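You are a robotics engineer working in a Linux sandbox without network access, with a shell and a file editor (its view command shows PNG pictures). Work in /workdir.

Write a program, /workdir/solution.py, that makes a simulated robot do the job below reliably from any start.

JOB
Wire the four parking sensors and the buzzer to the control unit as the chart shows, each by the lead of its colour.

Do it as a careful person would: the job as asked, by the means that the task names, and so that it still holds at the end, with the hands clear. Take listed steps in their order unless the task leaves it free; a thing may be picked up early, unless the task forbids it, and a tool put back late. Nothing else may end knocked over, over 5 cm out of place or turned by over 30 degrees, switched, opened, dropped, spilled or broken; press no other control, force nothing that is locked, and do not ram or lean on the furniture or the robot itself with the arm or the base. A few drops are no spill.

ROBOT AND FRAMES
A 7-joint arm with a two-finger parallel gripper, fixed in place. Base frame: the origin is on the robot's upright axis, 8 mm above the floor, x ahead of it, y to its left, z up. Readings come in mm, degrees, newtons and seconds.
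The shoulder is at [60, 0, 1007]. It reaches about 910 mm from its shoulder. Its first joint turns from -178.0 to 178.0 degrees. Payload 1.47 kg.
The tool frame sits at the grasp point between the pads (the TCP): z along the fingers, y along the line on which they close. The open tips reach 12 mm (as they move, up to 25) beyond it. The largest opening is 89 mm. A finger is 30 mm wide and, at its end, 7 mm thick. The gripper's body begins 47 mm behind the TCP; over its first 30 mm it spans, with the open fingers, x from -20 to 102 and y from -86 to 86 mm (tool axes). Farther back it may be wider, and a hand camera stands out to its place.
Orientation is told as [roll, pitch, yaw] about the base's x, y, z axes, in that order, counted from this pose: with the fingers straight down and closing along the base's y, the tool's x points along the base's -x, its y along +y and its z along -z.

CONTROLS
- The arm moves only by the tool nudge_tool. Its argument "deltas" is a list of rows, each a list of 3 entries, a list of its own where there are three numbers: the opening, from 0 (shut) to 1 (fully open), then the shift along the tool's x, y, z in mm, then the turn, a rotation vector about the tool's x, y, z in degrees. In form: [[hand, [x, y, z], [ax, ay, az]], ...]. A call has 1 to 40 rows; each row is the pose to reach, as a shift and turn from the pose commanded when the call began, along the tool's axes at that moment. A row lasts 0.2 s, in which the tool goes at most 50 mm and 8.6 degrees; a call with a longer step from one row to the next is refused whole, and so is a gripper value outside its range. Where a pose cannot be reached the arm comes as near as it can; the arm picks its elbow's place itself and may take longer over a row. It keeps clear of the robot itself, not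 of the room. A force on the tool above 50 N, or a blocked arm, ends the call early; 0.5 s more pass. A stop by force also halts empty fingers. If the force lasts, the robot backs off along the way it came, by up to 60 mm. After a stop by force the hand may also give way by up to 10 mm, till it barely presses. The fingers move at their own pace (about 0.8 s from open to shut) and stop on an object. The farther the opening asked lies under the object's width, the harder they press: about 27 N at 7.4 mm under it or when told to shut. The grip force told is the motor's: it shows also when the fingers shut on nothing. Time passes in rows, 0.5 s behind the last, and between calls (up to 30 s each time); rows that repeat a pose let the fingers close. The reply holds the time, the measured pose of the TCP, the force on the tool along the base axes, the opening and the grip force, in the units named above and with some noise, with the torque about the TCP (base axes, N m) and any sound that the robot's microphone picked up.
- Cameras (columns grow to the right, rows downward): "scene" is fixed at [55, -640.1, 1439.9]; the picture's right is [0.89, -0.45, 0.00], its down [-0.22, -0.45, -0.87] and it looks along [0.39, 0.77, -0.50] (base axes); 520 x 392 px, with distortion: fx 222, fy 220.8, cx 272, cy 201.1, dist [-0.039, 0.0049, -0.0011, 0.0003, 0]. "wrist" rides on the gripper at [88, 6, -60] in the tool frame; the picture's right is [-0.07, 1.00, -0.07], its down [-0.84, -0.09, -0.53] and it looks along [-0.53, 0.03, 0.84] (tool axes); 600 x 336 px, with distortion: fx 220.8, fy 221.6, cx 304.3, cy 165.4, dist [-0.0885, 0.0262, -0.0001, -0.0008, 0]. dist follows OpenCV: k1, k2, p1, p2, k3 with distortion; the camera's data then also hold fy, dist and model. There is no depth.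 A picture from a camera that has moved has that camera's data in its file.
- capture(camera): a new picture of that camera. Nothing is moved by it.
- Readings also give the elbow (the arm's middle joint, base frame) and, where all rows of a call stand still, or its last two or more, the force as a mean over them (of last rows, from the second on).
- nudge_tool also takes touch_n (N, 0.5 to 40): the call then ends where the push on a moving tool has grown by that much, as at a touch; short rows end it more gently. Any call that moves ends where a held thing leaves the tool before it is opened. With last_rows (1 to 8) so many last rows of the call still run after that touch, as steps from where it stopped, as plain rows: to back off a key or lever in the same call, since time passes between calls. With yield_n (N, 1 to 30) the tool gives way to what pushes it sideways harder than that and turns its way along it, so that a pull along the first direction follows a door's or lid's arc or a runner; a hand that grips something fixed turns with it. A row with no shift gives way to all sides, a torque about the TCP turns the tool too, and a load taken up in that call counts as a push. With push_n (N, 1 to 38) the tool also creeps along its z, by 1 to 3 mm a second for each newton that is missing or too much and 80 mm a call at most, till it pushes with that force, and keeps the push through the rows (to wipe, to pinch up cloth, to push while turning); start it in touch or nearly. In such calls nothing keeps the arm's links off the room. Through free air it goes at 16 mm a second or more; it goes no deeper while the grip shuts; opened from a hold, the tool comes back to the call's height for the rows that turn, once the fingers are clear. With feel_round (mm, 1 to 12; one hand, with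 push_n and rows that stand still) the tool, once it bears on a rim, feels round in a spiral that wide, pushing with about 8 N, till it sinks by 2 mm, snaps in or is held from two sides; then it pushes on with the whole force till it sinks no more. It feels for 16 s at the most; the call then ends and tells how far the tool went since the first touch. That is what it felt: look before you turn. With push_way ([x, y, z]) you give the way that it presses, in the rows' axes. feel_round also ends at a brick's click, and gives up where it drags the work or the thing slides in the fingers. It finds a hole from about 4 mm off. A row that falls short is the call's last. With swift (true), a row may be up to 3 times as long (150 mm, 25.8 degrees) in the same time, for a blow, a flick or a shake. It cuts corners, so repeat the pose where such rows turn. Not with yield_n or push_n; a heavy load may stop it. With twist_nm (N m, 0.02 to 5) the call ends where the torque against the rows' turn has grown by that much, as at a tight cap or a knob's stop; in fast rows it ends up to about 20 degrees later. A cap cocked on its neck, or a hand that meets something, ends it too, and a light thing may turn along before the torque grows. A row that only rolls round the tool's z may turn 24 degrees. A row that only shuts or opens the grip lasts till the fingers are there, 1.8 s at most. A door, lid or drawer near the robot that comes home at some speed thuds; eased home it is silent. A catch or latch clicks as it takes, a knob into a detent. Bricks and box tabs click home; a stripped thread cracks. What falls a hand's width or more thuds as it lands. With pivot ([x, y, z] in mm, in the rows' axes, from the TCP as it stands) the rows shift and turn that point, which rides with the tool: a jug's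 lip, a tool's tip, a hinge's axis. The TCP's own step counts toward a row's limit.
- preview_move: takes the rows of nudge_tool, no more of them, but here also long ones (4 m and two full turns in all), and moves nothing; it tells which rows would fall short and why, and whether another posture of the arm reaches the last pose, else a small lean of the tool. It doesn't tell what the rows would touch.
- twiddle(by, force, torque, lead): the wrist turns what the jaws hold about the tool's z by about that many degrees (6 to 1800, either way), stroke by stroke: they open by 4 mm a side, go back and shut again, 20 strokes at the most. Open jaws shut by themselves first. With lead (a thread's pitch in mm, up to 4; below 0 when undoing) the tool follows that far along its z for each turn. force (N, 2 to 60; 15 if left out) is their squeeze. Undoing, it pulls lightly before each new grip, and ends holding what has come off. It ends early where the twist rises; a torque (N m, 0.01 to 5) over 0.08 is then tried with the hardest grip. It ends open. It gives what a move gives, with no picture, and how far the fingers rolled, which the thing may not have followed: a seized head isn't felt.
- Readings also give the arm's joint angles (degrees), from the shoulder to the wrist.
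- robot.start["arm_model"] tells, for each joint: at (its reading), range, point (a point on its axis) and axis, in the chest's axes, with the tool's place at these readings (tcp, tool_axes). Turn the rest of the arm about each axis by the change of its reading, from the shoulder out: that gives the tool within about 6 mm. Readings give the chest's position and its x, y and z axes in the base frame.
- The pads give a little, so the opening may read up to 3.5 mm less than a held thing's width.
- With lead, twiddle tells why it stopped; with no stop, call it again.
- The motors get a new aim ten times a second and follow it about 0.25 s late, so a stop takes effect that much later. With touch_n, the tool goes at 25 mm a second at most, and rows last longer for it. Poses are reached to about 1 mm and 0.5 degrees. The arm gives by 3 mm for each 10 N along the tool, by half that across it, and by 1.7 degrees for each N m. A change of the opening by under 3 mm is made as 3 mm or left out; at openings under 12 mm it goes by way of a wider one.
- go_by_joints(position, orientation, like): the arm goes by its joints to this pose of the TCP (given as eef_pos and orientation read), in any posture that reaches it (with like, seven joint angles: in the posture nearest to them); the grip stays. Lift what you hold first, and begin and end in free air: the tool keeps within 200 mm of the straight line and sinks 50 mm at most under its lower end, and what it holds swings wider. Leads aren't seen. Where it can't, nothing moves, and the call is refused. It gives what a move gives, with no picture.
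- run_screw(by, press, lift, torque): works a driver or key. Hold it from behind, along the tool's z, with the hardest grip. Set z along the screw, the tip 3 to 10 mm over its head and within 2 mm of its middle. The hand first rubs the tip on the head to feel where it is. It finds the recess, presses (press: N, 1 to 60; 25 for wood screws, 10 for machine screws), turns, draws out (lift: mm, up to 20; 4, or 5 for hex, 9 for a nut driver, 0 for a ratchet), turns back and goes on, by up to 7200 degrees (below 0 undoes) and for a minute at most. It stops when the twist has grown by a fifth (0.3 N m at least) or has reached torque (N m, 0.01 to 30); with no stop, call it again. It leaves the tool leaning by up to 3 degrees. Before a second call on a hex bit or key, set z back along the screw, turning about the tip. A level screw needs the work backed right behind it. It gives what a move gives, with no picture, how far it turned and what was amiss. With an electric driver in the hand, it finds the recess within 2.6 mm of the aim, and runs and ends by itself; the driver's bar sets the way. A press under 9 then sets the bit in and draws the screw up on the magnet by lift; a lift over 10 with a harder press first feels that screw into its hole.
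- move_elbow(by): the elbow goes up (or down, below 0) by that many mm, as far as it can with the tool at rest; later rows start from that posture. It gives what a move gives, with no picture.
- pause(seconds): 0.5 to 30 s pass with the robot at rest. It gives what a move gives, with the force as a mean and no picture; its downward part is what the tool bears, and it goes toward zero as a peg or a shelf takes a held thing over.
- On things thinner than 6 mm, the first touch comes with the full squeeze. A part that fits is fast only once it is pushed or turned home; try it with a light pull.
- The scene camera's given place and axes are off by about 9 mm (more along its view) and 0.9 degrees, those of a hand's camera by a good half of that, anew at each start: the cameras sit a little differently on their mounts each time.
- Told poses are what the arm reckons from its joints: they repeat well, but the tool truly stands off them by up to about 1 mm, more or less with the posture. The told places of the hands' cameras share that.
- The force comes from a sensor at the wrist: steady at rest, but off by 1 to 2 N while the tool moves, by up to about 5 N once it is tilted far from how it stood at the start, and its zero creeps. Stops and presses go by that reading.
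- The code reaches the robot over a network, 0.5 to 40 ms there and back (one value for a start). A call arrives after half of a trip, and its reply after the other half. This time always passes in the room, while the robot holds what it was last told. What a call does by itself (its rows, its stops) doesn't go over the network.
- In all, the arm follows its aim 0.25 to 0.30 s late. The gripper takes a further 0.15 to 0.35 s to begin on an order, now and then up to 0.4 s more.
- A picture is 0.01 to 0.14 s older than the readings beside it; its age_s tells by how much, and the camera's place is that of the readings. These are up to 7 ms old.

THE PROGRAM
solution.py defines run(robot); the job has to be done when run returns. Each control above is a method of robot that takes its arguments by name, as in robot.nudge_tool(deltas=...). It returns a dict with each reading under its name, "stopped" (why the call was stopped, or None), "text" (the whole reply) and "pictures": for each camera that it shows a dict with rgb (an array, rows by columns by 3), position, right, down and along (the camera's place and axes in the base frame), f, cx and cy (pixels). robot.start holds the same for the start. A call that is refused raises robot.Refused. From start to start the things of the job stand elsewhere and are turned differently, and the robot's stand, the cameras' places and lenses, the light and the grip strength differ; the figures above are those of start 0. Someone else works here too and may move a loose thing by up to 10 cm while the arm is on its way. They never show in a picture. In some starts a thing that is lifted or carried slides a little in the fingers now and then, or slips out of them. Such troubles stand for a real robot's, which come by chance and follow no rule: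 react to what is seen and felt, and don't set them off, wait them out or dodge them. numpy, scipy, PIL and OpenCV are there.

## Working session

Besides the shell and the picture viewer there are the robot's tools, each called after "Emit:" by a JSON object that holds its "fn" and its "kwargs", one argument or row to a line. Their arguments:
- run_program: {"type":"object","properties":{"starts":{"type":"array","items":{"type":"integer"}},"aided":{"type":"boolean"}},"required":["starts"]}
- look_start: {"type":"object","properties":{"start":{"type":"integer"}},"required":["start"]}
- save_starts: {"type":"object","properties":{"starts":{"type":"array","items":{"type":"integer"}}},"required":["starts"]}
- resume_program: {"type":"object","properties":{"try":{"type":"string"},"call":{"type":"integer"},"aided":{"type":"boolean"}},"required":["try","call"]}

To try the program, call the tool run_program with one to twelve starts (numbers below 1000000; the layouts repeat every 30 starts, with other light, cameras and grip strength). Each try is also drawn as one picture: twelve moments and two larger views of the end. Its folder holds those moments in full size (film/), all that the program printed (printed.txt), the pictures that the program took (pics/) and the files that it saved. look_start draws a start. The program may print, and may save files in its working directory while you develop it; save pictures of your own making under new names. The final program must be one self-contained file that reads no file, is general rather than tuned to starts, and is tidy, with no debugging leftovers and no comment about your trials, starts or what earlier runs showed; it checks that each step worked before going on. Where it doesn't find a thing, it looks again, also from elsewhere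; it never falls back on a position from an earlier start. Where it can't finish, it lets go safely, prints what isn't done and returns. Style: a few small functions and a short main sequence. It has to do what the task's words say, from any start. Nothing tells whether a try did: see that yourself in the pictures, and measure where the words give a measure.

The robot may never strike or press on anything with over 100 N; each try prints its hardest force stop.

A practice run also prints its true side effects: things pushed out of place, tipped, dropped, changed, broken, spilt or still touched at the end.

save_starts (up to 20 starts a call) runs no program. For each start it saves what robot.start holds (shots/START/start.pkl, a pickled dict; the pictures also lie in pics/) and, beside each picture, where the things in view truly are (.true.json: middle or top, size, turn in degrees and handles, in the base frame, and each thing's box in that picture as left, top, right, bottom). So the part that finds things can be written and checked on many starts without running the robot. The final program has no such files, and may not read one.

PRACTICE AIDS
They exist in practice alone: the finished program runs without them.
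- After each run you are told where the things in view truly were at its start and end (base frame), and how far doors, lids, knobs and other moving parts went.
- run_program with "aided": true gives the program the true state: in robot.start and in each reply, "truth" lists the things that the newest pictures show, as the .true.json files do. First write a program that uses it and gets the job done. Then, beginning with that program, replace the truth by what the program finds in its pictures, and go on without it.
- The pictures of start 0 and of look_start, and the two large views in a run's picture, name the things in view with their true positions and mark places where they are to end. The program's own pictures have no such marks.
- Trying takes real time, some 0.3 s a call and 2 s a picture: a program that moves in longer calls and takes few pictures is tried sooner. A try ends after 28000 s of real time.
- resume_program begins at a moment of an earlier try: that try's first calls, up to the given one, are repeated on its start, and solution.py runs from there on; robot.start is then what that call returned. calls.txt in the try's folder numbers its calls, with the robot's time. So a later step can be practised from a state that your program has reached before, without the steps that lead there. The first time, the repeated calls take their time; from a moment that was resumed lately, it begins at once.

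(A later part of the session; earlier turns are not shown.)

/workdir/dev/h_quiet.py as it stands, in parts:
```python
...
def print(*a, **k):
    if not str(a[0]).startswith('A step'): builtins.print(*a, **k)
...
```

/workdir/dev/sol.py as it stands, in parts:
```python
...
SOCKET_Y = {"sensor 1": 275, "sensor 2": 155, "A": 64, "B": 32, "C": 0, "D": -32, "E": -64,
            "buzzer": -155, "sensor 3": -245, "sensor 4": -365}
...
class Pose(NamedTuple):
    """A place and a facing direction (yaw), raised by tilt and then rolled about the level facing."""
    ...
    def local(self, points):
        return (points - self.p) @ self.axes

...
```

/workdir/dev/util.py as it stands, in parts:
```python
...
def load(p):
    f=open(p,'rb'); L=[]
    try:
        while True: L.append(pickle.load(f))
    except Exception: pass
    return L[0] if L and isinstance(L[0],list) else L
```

Emit:
{"fn": "run_program", "kwargs": {
  "starts": [400,401,402,403,404,405,406,407,408,409,410,411]
}}

```text
start 400: the program ran to its end; ended at 1692 s after 909 calls; force stops 0; side effects: none; picture: runs/045_start400/film.png
truly, at the start (base frame, mm): red lead middle [554.0, -7.0, 748.0]; red plug middle [516.0, -136.0, 751.0], turned -67.0 degrees; red plug middle [556.0, -180.0, 751.0], turned -95.0 degrees; yellow lead middle [606.0, 37.0, 747.0]; yellow plug middle [569.0, -118.0, 751.0], turned -96.0 degrees; yellow plug middle [610.0, -124.0, 751.0], turned 85.0 degrees; green lead middle [568.0, -382.0, 746.0]; green plug middle [551.0, -226.0, 751.0], turned 50.0 degrees; green plug middle [608.0, -226.0, 751.0], turned -161.0 degrees; blue lead middle [499.0, -440.0, 747.0]; blue plug middle [398.0, -321.0, 751.0], turned -25.0 degrees; blue plug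 middle [513.0, -267.0, 751.0], turned -55.0 degrees; white lead middle [461.0, -70.0, 746.0]; white plug middle [354.0, -194.0, 751.0], turned -95.0 degrees; white plug middle [409.0, -207.0, 751.0], turned -48.0 degrees
truly, at the end (base frame, mm): red lead middle [513.0, -8.0, 760.0]; red plug middle [642.0, -140.0, 788.0], turned 93.0 degrees; red plug middle [651.0, 103.0, 788.0], turned 88.0 degrees; yellow lead middle [539.0, -70.0, 766.0]; yellow plug middle [646.0, -16.0, 787.0], turned 93.0 degrees; yellow plug middle [640.0, -204.0, 788.0], turned 8.0 degrees; green lead middle [540.0, -265.0, 762.0]; green plug middle [631.0, -416.0, 788.0], turned -82.0 degrees; green plug middle [643.0, -108.0, 788.0], turned -84.0 degrees; blue lead middle [497.0, -382.0, 760.0]; blue plug middle [638.0, -236.0, 788.0], turned 42.0 degrees; blue plug middle [627.0, -536.0, 788.0], turned -92.0 degrees; white lead middle [573.0, -215.0, 762.0]; white plug middle [641.0, -172.0, 788.0], turned 89.0 degrees; white plug middle [635.0, -327.0, 788.0], turned -170.0 degrees
A step did not work: the fingers did not get it
A step did not work: stopped in row 22: the held thing left the tool; the commanded pose is now the measured one
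A step did not work: stopped in row 4: the force on the tool changed by as much as was asked; the commanded pose now lies on the row's line, as far along as the tool got
A step did not work: stopped in row 3: the force on the tool changed by as much as was asked; the commanded pose now lies on the row's line, as far along as the tool got

start 401: the program ran to its end; ended at 1183 s after 675 calls; force stops 0; side effects: none; picture: runs/045_start401/film.png
truly, at the start (base frame, mm): red lead middle [469.0, 533.0, 740.0]; red plug middle [385.0, 406.0, 744.0], turned -146.0 degrees; red plug middle [439.0, 379.0, 744.0], turned -137.0 degrees; yellow lead middle [484.0, 476.0, 739.0]; yellow plug middle [460.0, 327.0, 744.0], turned 32.0 degrees; yellow plug middle [500.0, 314.0, 744.0], turned 104.0 degrees; green lead middle [453.0, 51.0, 741.0]; green plug middle [456.0, 229.0, 744.0], turned -100.0 degrees; green plug middle [526.0, 176.0, 744.0], turned -167.0 degrees; blue lead middle [424.0, 68.0, 739.0]; blue plug middle [362.0, 219.0, 744.0], turned -136.0 degrees; blue plug middle [416.0, 218.0, 744.0], turned 131.0 degrees; white lead middle [242.0, 428.0, 739.0]; white plug middle [258.0, 267.0, 744.0], turned 162.0 degrees; white plug middle [353.0, 309.0, 744.0], turned -106.0 degrees
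truly, at the end (base frame, mm): red lead middle [401.0, 467.0, 771.0]; red plug middle [529.0, 335.0, 781.0], turned -1.0 degrees; red plug middle [512.0, 577.0, 781.0], turned -86.0 degrees; yellow lead middle [391.0, 364.0, 752.0]; yellow plug middle [520.0, 457.0, 781.0], turned -150.0 degrees; yellow plug middle [534.0, 271.0, 782.0], turned 27.0 degrees; green lead middle [498.0, 173.0, 761.0]; green plug middle [550.0, 59.0, 781.0], turned 94.0 degrees; green plug middle [527.0, 367.0, 782.0], turned -167.0 degrees; blue lead middle [458.0, 85.0, 768.0]; blue plug middle [536.0, 239.0, 781.0], turned -130.0 degrees; blue plug middle [559.0, -61.0, 781.0], turned 94.0 degrees; white lead middle [385.0, 220.0, 753.0]; white plug middle [543.0, 148.0, 781.0], turned 95.0 degrees; white plug middle [532.0, 303.0, 781.0], turned -132.0 degrees

start 402: the program ran to its end; ended at 1654 s after 919 calls; force stops 0; side effects: none; picture: runs/045_start402/film.png
truly, at the start (base frame, mm): red lead middle [686.0, 74.0, 743.0]; red plug middle [569.0, 4.0, 748.0], turned 125.0 degrees; red plug middle [544.0, -26.0, 748.0], turned -62.0 degrees; yellow lead middle [602.0, -121.0, 766.0]; yellow plug middle [638.0, -105.0, 749.0], turned 125.0 degrees; yellow plug middle [627.0, -149.0, 748.0], turned -45.0 degrees; green lead middle [291.0, -390.0, 743.0]; green plug middle [393.0, -259.0, 748.0], turned -136.0 degrees; green plug middle [435.0, -329.0, 748.0], turned 179.0 degrees; blue lead middle [305.0, -173.0, 743.0]; blue plug middle [472.0, -70.0, 748.0], turned 73.0 degrees; blue plug middle [434.0, -200.0, 748.0], turned 147.0 degrees; white lead middle [517.0, 53.0, 743.0]; white plug middle [371.0, -11.0, 748.0], turned -164.0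 degrees; white plug middle [387.0, -32.0, 748.0], turned -103.0 degrees
truly, at the end (base frame, mm): red lead middle [581.0, -27.0, 756.0]; red plug middle [759.0, -36.0, 786.0], turned -165.0 degrees; red plug middle [582.0, -202.0, 785.0], turned 141.0 degrees; yellow lead middle [574.0, -142.0, 763.0]; yellow plug middle [536.0, -246.0, 785.0], turned -138.0 degrees; yellow plug middle [672.0, -118.0, 786.0], turned 44.0 degrees; green lead middle [398.0, -222.0, 769.0]; green plug middle [606.0, -180.0, 786.0], turned 179.0 degrees; green plug middle [380.0, -391.0, 786.0], turned 45.0 degrees; blue lead middle [353.0, -285.0, 771.0]; blue plug middle [293.0, -473.0, 786.0], turned 38.0 degrees; blue plug middle [512.0, -268.0, 786.0], turned 43.0 degrees; white lead middle [406.0, -172.0, 757.0]; white plug middle [559.0, -224.0, 785.0], turned 82.0 degrees; white plug middle [446.0, -330.0, 786.0], turned 39.0 degrees
A step did not work: the arm falls short of a pose
A step did not work: the fingers did not get it
A step did not work: something is in the hand's way

start 403: the program ran to its end; ended at 1642 s after 879 calls; force stops 0; side effects: none; picture: runs/045_start403/film.png
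truly, at the start (base frame, mm): red lead middle [525.0, -389.0, 745.0]; red plug middle [378.0, -319.0, 749.0], turned 167.0 degrees; red plug middle [372.0, -360.0, 749.0], turned 168.0 degrees; yellow lead middle [443.0, -368.0, 744.0]; yellow plug middle [297.0, -431.0, 748.0], turned -78.0 degrees; yellow plug middle [318.0, -467.0, 748.0], turned -154.0 degrees; green lead middle [-33.0, -460.0, 744.0]; green plug middle [134.0, -451.0, 748.0], turned -157.0 degrees; green plug middle [104.0, -485.0, 748.0], turned -119.0 degrees; blue lead middle [24.0, -271.0, 744.0]; blue plug middle [214.0, -275.0, 748.0], turned 18.0 degrees; blue plug middle [126.0, -342.0, 748.0], turned -155.0 degrees; white lead middle [414.0, -244.0, 744.0]; white plug middle [271.0, -319.0, 748.0], turned 71.0 degrees; white plug middle [298.0, -351.0, 748.0], turned 36.0 degrees
truly, at the end (base frame, mm): red lead middle [431.0, -348.0, 759.0]; red plug middle [332.0, -496.0, 786.0], turned 61.0 degrees; red plug middle [575.0, -482.0, 786.0], turned -177.0 degrees; yellow lead middle [358.0, -357.0, 757.0]; yellow plug middle [455.0, -489.0, 786.0], turned 91.0 degrees; yellow plug middle [268.0, -499.0, 786.0], turned 6.0 degrees; green lead middle [200.0, -385.0, 766.0]; green plug middle [364.0, -494.0, 786.0], turned 128.0 degrees; green plug middle [56.0, -511.0, 786.0], turned 3.0 degrees; blue lead middle [99.0, -410.0, 766.0]; blue plug middle [237.0, -501.0, 786.0], turned 180.0 degrees; blue plug middle [-63.0, -517.0, 786.0], turned -10.0 degrees; white lead middle [261.0, -360.0, 759.0]; white plug middle [146.0, -506.0, 786.0], turned 2.0 degrees; white plug middle [300.0, -497.0, 786.0], turned -153.0 degrees
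A step did not work: stopped in row 1: the held thing left the tool; the commanded pose is now the measured one
A step did not work: the fingers did not get it

start 404: the program ran to its end; ended at 1362 s after 764 calls; force stops 0; side effects: none; picture: runs/045_start404/film.png
truly, at the start (base frame, mm): red lead middle [646.0, -16.0, 747.0]; red plug middle [499.0, -97.0, 749.0], turned -118.0 degrees; red plug middle [535.0, -118.0, 749.0], turned -150.0 degrees; yellow lead middle [610.0, -86.0, 745.0]; yellow plug middle [520.0, -217.0, 749.0], turned 166.0 degrees; yellow plug middle [558.0, -237.0, 749.0], turned 150.0 degrees; green lead middle [349.0, -310.0, 744.0]; green plug middle [422.0, -168.0, 749.0], turned -70.0 degrees; green plug middle [457.0, -192.0, 749.0], turned 82.0 degrees; blue lead middle [203.0, -393.0, 745.0]; blue plug middle [305.0, -265.0, 749.0], turned 17.0 degrees; blue plug middle [341.0, -318.0, 749.0], turned -137.0 degrees; white lead middle [673.0, 29.0, 745.0]; white plug middle [506.0, 13.0, 749.0], turned 131.0 degrees; white plug middle [532.0, -22.0, 750.0], turned 180.0 degrees
truly, at the end (base frame, mm): red lead middle [557.0, -104.0, 761.0]; red plug middle [578.0, -248.0, 786.0], turned 50.0 degrees; red plug middle [768.0, -98.0, 786.0], turned -153.0 degrees; yellow lead middle [536.0, -122.0, 757.0]; yellow plug middle [674.0, -172.0, 786.0], turned -168.0 degrees; yellow plug middle [528.0, -288.0, 786.0], turned 176.0 degrees; green lead middle [430.0, -246.0, 761.0]; green plug middle [603.0, -229.0, 787.0], turned -149.0 degrees; green plug middle [360.0, -420.0, 787.0], turned 40.0 degrees; blue lead middle [323.0, -310.0, 762.0]; blue plug middle [502.0, -308.0, 787.0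], turned -158.0 degrees; blue plug middle [266.0, -495.0, 787.0], turned 39.0 degrees; white lead middle [486.0, -177.0, 767.0]; white plug middle [431.0, -364.0, 786.0], turned 38.0 degrees; white plug middle [553.0, -268.0, 786.0], turned 136.0 degrees

start 405: the program ran to its end; ended at 2014 s after 1108 calls; force stops 0; side effects: none; picture: runs/045_start405/film.png
truly, at the start (base frame, mm): red lead middle [787.0, -12.0, 734.0]; red plug middle [655.0, -67.0, 738.0], turned 165.0 degrees; red plug middle [665.0, -134.0, 738.0], turned -80.0 degrees; yellow lead middle [773.0, -185.0, 752.0]; yellow plug middle [622.0, -212.0, 738.0], turned 126.0 degrees; yellow plug middle [633.0, -253.0, 738.0], turned 57.0 degrees; green lead middle [418.0, -493.0, 734.0]; green plug middle [488.0, -367.0, 738.0], turned -174.0 degrees; green plug middle [508.0, -370.0, 738.0], turned -35.0 degrees; blue lead middle [416.0, -341.0, 734.0]; blue plug middle [456.0, -195.0, 738.0], turned -140.0 degrees; blue plug middle [517.0, -222.0, 738.0], turned -102.0 degrees; white lead middle [615.0, -25.0, 734.0]; white plug middle [508.0, -143.0, 738.0], turned -109.0 degrees; white plug middle [494.0, -123.0, 738.0], turned -97.0 degrees
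truly, at the end (base frame, mm): red lead middle [684.0, -70.0, 746.0]; red plug middle [697.0, -259.0, 776.0], turned 164.0 degrees; red plug middle [871.0, -89.0, 776.0], turned -136.0 degrees; yellow lead middle [643.0, -168.0, 749.0]; yellow plug middle [785.0, -173.0, 776.0], turned -138.0 degrees; yellow plug middle [652.0, -303.0, 775.0], turned 78.0 degrees; green lead middle [549.0, -285.0, 754.0]; green plug middle [500.0, -451.0, 776.0], turned 44.0 degrees; green plug middle [721.0, -236.0, 776.0], turned 144.0 degrees; blue lead middle [472.0, -341.0, 746.0]; blue plug middle [629.0, -325.0, 776.0], turned -133.0 degrees; blue plug middle [414.0, -536.0, 776.0], turned 44.0 degrees; white lead middle [520.0, -232.0, 749.0]; white plug middle [675.0, -281.0, 776.0], turned 20.0 degrees; white plug middle [564.0, -389.0, 776.0], turned 47.0 degrees
A step did not work: stopped in row 3: the force on the tool changed by as much as was asked; the commanded pose now lies on the row's line, as far along as the tool got
A step did not work: stopped in row 3: the force on the tool changed by as much as was asked; the commanded pose now lies on the row's line, as far along as the tool got
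A step did not work: stopped in row 3: the force on the tool changed by as much as was asked; the commanded pose now lies on the row's line, as far along as the tool got
A step did not work: something is in the hand's way
A step did not work: something is in the hand's way

start 406: the program ran to its end; ended at 1340 s after 745 calls; force stops 0; side effects: none; picture: runs/045_start406/film.png
truly, at the start (base frame, mm): red lead middle [433.0, 130.0, 742.0]; red plug middle [500.0, -5.0, 746.0], turned 9.0 degrees; red plug middle [448.0, -30.0, 746.0], turned -44.0 degrees; yellow lead middle [560.0, 50.0, 743.0]; yellow plug middle [534.0, -76.0, 746.0], turned 80.0 degrees; yellow plug middle [561.0, -110.0, 747.0], turned -90.0 degrees; green lead middle [607.0, -426.0, 741.0]; green plug middle [535.0, -316.0, 746.0], turned -87.0 degrees; green plug middle [593.0, -247.0, 746.0], turned 131.0 degrees; blue lead middle [480.0, -400.0, 741.0]; blue plug middle [404.0, -258.0, 746.0], turned -64.0 degrees; blue plug middle [474.0, -238.0, 746.0], turned -21.0 degrees; white lead middle [395.0, 46.0, 742.0]; white plug middle [390.0, -114.0, 746.0], turned 119.0 degrees; white plug middle [432.0, -109.0, 746.0], turned -51.0 degrees
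truly, at the end (base frame, mm): red lead middle [497.0, 19.0, 757.0]; red plug middle [616.0, 153.0, 783.0], turned 93.0 degrees; red plug middle [614.0, -89.0, 783.0], turned 88.0 degrees; yellow lead middle [524.0, -78.0, 758.0]; yellow plug middle [614.0, -154.0, 783.0], turned -90.0 degrees; yellow plug middle [615.0, 33.0, 784.0], turned 89.0 degrees; green lead middle [503.0, -210.0, 755.0]; green plug middle [613.0, -366.0, 783.0], turned 39.0 degrees; green plug middle [615.0, -58.0, 783.0], turned 88.0 degrees; blue lead middle [478.0, -341.0, 753.0]; blue plug middle [614.0, -186.0, 783.0], turned -5.0 degrees; blue plug middle [612.0, -486.0, 783.0], turned -90.0 degrees; white lead middle [504.0, -128.0, 767.0]; white plug middle [614.0, -276.0, 784.0], turned 2.0 degrees; white plug middle [614.0, -122.0, 784.0], turned 89.0 degrees
A step did not work: stopped in row 24: the force on the tool changed by as much as was asked; the commanded pose now lies on the row's line, as far along as the tool got

start 407: the program ran to its end; ended at 1585 s after 861 calls; force stops 0; side effects: none; picture: runs/045_start407/film.png
truly, at the start (base frame, mm): red lead middle [701.0, 72.0, 748.0]; red plug middle [536.0, 40.0, 751.0], turned -179.0 degrees; red plug middle [590.0, -44.0, 752.0], turned -155.0 degrees; yellow lead middle [657.0, 35.0, 747.0]; yellow plug middle [595.0, -112.0, 751.0], turned 72.0 degrees; yellow plug middle [635.0, -123.0, 751.0], turned 70.0 degrees; green lead middle [465.0, -293.0, 747.0]; green plug middle [546.0, -187.0, 751.0], turned 173.0 degrees; green plug middle [556.0, -148.0, 751.0], turned -85.0 degrees; blue lead middle [237.0, -153.0, 745.0]; blue plug middle [371.0, -106.0, 751.0], turned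 -134.0 degrees; blue plug middle [408.0, -187.0, 751.0], turned -96.0 degrees; white lead middle [626.0, -44.0, 750.0]; white plug middle [471.0, -71.0, 751.0], turned -130.0 degrees; white plug middle [483.0, -111.0, 751.0], turned -66.0 degrees
truly, at the end (base frame, mm): red lead middle [661.0, -21.0, 766.0]; red plug middle [638.0, -175.0, 789.0], turned -161.0 degrees; red plug middle [821.0, -16.0, 789.0], turned -145.0 degrees; yellow lead middle [581.0, -48.0, 758.0]; yellow plug middle [731.0, -94.0, 789.0], turned 168.0 degrees; yellow plug middle [590.0, -216.0, 789.0], turned 73.0 degrees; green lead middle [485.0, -208.0, 782.0]; green plug middle [662.0, -154.0, 789.0], turned 36.0 degrees; green plug middle [429.0, -356.0, 789.0], turned 41.0 degrees; blue lead middle [411.0, -227.0, 785.0]; blue plug middle [566.0, -238.0, 789.0], turned 37.0 degrees; blue plug middle [338.0, -434.0, 789.0], turned -151.0 degrees; white lead middle [592.0, -137.0, 779.0]; white plug middle [614.0, -196.0, 789.0], turned 47.0 degrees; white plug middle [497.0, -297.0, 789.0], turned 42.0 degrees

start 408: the program ran to its end; ended at 1306 s after 717 calls; force stops 0; side effects: none; picture: runs/045_start408/film.png
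truly, at the start (base frame, mm): red lead middle [590.0, -174.0, 748.0]; red plug middle [443.0, -137.0, 749.0], turned 93.0 degrees; red plug middle [423.0, -187.0, 749.0], turned 65.0 degrees; yellow lead middle [611.0, -212.0, 760.0]; yellow plug middle [452.0, -274.0, 749.0], turned -44.0 degrees; yellow plug middle [498.0, -275.0, 749.0], turned -59.0 degrees; green lead middle [287.0, -393.0, 746.0]; green plug middle [419.0, -302.0, 749.0], turned 165.0 degrees; green plug middle [432.0, -370.0, 749.0], turned -16.0 degrees; blue lead middle [273.0, -406.0, 746.0]; blue plug middle [302.0, -250.0, 749.0], turned 161.0 degrees; blue plug middle [342.0, -261.0, 749.0], turned 135.0 degrees; white lead middle [564.0, 64.0, 744.0]; white plug middle [431.0, -56.0, 749.0], turned -34.0 degrees; white plug middle [550.0, -90.0, 749.0], turned -72.0 degrees
truly, at the end (base frame, mm): red lead middle [613.0, -126.0, 759.0]; red plug middle [531.0, -283.0, 786.0], turned 4.0 degrees; red plug middle [719.0, -129.0, 786.0], turned 27.0 degrees; yellow lead middle [580.0, -193.0, 763.0]; yellow plug middle [626.0, -205.0, 786.0], turned 40.0 degrees; yellow plug middle [481.0, -323.0, 786.0], turned 38.0 degrees; green lead middle [370.0, -331.0, 767.0]; green plug middle [316.0, -458.0, 786.0], turned 40.0 degrees; green plug middle [555.0, -263.0, 786.0], turned -131.0 degrees; blue lead middle [304.0, -359.0, 757.0]; blue plug middle [456.0, -344.0, 786.0], turned 37.0 degrees; blue plug middle [223.0, -533.0, 786.0], turned 39.0 degrees; white lead middle [447.0, -227.0, 761.0]; white plug middle [386.0, -401.0, 786.0], turned 37.0 degrees; white plug middle [506.0, -303.0, 786.0], turned -141.0 degrees

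start 409: the program ran to its end; ended at 1374 s after 765 calls; force stops 0; side effects: none; picture: runs/045_start409/film.png
truly, at the start (base frame, mm): red lead middle [535.0, 488.0, 747.0]; red plug middle [461.0, 368.0, 751.0], turned 163.0 degrees; red plug middle [496.0, 317.0, 751.0], turned 115.0 degrees; yellow lead middle [563.0, 364.0, 748.0]; yellow plug middle [575.0, 193.0, 751.0], turned 25.0 degrees; yellow plug middle [590.0, 225.0, 751.0], turned -23.0 degrees; green lead middle [608.0, -9.0, 747.0]; green plug middle [570.0, 131.0, 751.0], turned -38.0 degrees; green plug middle [604.0, 162.0, 751.0], turned 52.0 degrees; blue lead middle [474.0, 41.0, 748.0]; blue plug middle [458.0, 212.0, 752.0], turned -113.0 degrees; blue plug middle [503.0, 123.0, 751.0], turned 93.0 degrees; white lead middle [399.0, 497.0, 747.0]; white plug middle [372.0, 370.0, 751.0], turned -132.0 degrees; white plug middle [416.0, 320.0, 751.0], turned -133.0 degrees
truly, at the end (base frame, mm): red lead middle [493.0, 381.0, 760.0]; red plug middle [637.0, 281.0, 789.0], turned 101.0 degrees; red plug middle [622.0, 523.0, 789.0], turned -87.0 degrees; yellow lead middle [498.0, 308.0, 762.0]; yellow plug middle [630.0, 404.0, 789.0], turned -124.0 degrees; yellow plug middle [641.0, 217.0, 789.0], turned -146.0 degrees; green lead middle [588.0, 128.0, 761.0]; green plug middle [654.0, 5.0, 789.0], turned 96.0 degrees; green plug middle [635.0, 313.0, 789.0], turned -117.0 degrees; blue lead middle [541.0, 33.0, 765.0]; blue plug middle [643.0, 185.0, 789.0], turned -89.0 degrees; blue plug middle [661.0, -116.0, 789.0], turned 98.0 degrees; white lead middle [509.0, 161.0, 762.0]; white plug middle [639.0, 249.0, 789.0], turned 173.0 degrees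; white plug middle [649.0, 94.0, 789.0], turned 89.0 degrees

start 410: the program ran to its end; ended at 1347 s after 760 calls; force stops 0; side effects: none; picture: runs/045_start410/film.png
truly, at the start (base frame, mm): red lead middle [28.0, 617.0, 747.0]; red plug middle [137.0, 542.0, 752.0], turned 120.0 degrees; red plug middle [205.0, 567.0, 752.0], turned 69.0 degrees; yellow lead middle [118.0, 641.0, 749.0]; yellow plug middle [167.0, 515.0, 752.0], turned -44.0 degrees; yellow plug middle [267.0, 545.0, 752.0], turned -29.0 degrees; green lead middle [483.0, 310.0, 748.0]; green plug middle [409.0, 417.0, 758.0], turned 157.0 degrees; green plug middle [376.0, 443.0, 753.0], turned 141.0 degrees; blue lead middle [263.0, 334.0, 747.0]; blue plug middle [217.0, 491.0, 752.0], turned -132.0 degrees; blue plug middle [257.0, 483.0, 752.0], turned -132.0 degrees; white lead middle [-48.0, 584.0, 749.0]; white plug middle [41.0, 453.0, 752.0], turned -120.0 degrees; white plug middle [75.0, 481.0, 752.0], turned -95.0 degrees
truly, at the end (base frame, mm): red lead middle [111.0, 602.0, 760.0]; red plug middle [100.0, 778.0, 789.0], turned -49.0 degrees; red plug middle [268.0, 603.0, 789.0], turned -161.0 degrees; yellow lead middle [144.0, 519.0, 761.0]; yellow plug middle [312.0, 556.0, 790.0], turned -49.0 degrees; yellow plug middle [183.0, 691.0, 790.0], turned -58.0 degrees; green lead middle [329.0, 450.0, 766.0]; green plug middle [459.0, 403.0, 790.0], turned 134.0 degrees; green plug middle [246.0, 626.0, 790.0], turned -91.0 degrees; blue lead middle [348.0, 369.0, 767.0]; blue plug middle [334.0, 534.0, 790.0], turned -63.0 degrees; blue plug middle [542.0, 316.0, 790.0], turned 131.0 degrees; white lead middle [204.0, 486.0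, 766.0]; white plug middle [397.0, 468.0, 790.0], turned 134.0 degrees; white plug middle [290.0, 580.0, 790.0], turned -58.0 degrees
A step did not work: something is in the hand's way

start 411: the program ran to its end; ended at 1320 s after 722 calls; force stops 0; side effects: none; picture: runs/045_start411/film.png
truly, at the start (base frame, mm): red lead middle [607.0, -13.0, 753.0]; red plug middle [453.0, -76.0, 756.0], turned 11.0 degrees; red plug middle [566.0, -186.0, 757.0], turned -106.0 degrees; yellow lead middle [567.0, -136.0, 751.0]; yellow plug middle [435.0, -227.0, 756.0], turned 24.0 degrees; yellow plug middle [475.0, -239.0, 756.0], turned 136.0 degrees; green lead middle [229.0, -347.0, 752.0]; green plug middle [382.0, -305.0, 756.0], turned 101.0 degrees; green plug middle [389.0, -346.0, 756.0], turned 92.0 degrees; blue lead middle [241.0, -281.0, 752.0]; blue plug middle [356.0, -174.0, 756.0], turned -67.0 degrees; blue plug middle [381.0, -204.0, 756.0], turned -61.0 degrees; white lead middle [611.0, 100.0, 751.0]; white plug middle [464.0, 10.0, 756.0], turned 21.0 degrees; white plug middle [546.0, -35.0, 756.0], turned -123.0 degrees
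truly, at the end (base frame, mm): red lead middle [557.0, -69.0, 764.0]; red plug middle [736.0, -85.0, 794.0], turned -165.0 degrees; red plug middle [552.0, -243.0, 793.0], turned 158.0 degrees; yellow lead middle [591.0, -137.0, 767.0]; yellow plug middle [503.0, -285.0, 793.0], turned 135.0 degrees; yellow plug middle [645.0, -163.0, 794.0], turned 40.0 degrees; green lead middle [381.0, -265.0, 781.0]; green plug middle [342.0, -424.0, 794.0], turned 42.0 degrees; green plug middle [576.0, -223.0, 794.0], turned -150.0 degrees; blue lead middle [322.0, -289.0, 768.0]; blue plug middle [479.0, -306.0, 794.0], turned 37.0 degrees; blue plug middle [251.0, -502.0, 794.0], turned -132.0 degrees; white lead middle [368.0, -203.0, 766.0]; white plug middle [410.0, -365.0, 794.0], turned 41.0 degrees; white plug middle [528.0, -264.0, 794.0], turned -27.0 degrees
```

```bash
cd /workdir/dev; cat > ver.py <<'EOF'
import sys,pickle,numpy as np
from sol import Pose,SOCKET_Y
from collections import defaultdict
F=defaultdict(list)
for r in pickle.load(open('cal2.pkl','rb')):
    if r['s']!=324: F[r['s']%30].append([*r['frame'][0][:2],r['zt'],r['frame'][1]])
F[26].append([713.3,41.8,734.2,4.6])
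want=['sensor 1','B','sensor 2','D','A','sensor 3','E','sensor 4','C','buzzer']
for l in sys.stdin:
    v=list(map(float,l.replace(',',' ').split())); s=int(v[0]); P=np.reshape(v[1:],(10,3)); f=np.mean(F[s%30],0)
    Q=Pose(f[:3],f[3]).local(P).reshape(5,2,3); Q=np.vstack([q[np.argsort(-q[:,1])] for q in Q])
    dy=Q[:,1]-[SOCKET_Y[n] for n in want]; res=Q[:,0]-np.polyval(np.polyfit(Q[:,1],Q[:,0],1),Q[:,1])
    print(s,'x %.1f worst %.1f'%(Q[:,0].mean(),res.min()),'dy %.1f'%abs(dy).max(),'z %.0f..%.0f'%(Q[:,2].min(),Q[:,2].max()))
EOF
python3 ver.py <<'EOF'
400 642 -140 788 651 103 788 646 -16 787 640 -204 788 631 -416 788 643 -108 788 638 -236 788 627 -536 788 641 -172 788 635 -327 788
401 529 335 781 512 577 781 520 457 781 534 271 782 550 59 781 527 367 782 536 239 781 559 -61 781 543 148 781 532 303 781
402 759 -36 786 582 -202 785 536 -246 785 672 -118 786 606 -180 786 380 -391 786 293 -473 786 512 -268 786 559 -224 785 446 -330 786
403 332 -496 786 575 -482 786 455 -489 786 268 -499 786 364 -494 786 56 -511 786 237 -501 786 -63 -517 786 146 -506 786 300 -497 786
404 578 -248 786 768 -98 786 674 -172 786 528 -288 786 603 -229 787 360 -420 787 502 -308 787 266 -495 787 431 -364 786 553 -268 786
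405 697 -259 776 871 -89 776 785 -173 776 652 -303 775 500 -451 776 721 -236 776 629 -325 776 414 -536 776 675 -281 776 564 -389 776
406 616 153 783 614 -89 783 614 -154 783 615 33 784 613 -366 783 615 -58 783 614 -186 783 612 -486 783 614 -276 784 614 -122 784
407 638 -175 789 821 -16 789 731 -94 789 590 -216 789 662 -154 789 429 -356 789 566 -238 789 338 -434 789 614 -196 789 497 -297 789
408 531 -283 786 719 -129 786 626 -205 786 481 -323 786 316 -458 786 555 -263 786 456 -344 786 223 -533 786 386 -401 786 506 -303 786
409 637 281 789 622 523 789 630 404 789 641 217 789 654 5 789 635 313 789 643 185 789 661 -116 789 639 249 789 649 94 789
410 100 778 789 268 603 789 312 556 790 183 691 790 459 403 790 246 626 790 334 534 790 542 316 790 397 468 790 290 580 790
411 736 -85 794 552 -243 793 503 -285 793 645 -163 794 342 -424 794 576 -223 794 479 -306 794 251 -502 794 410 -365 794 528 -264 794
EOF
```

```text
400 x -13.6 worst -0.5 dy 0.8 z 44..45
401 x -13.6 worst -0.5 dy 0.6 z 45..46
402 x -13.3 worst -0.4 dy 1.0 z 44..45
403 x -13.7 worst -0.4 dy 1.0 z 45..45
404 x -13.1 worst -0.3 dy 0.6 z 45..46
405 x -13.8 worst -0.4 dy 1.1 z 44..45
406 x -13.3 worst -0.5 dy 0.5 z 44..46
407 x -14.0 worst -0.5 dy 1.2 z 45..45
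408 x -13.9 worst -0.4 dy 0.6 z 45..45
409 x -13.9 worst -0.3 dy 1.0 z 45..45
410 x -13.4 worst -0.4 dy 0.6 z 44..45
411 x -13.9 worst -0.2 dy 0.8 z 44..45
```

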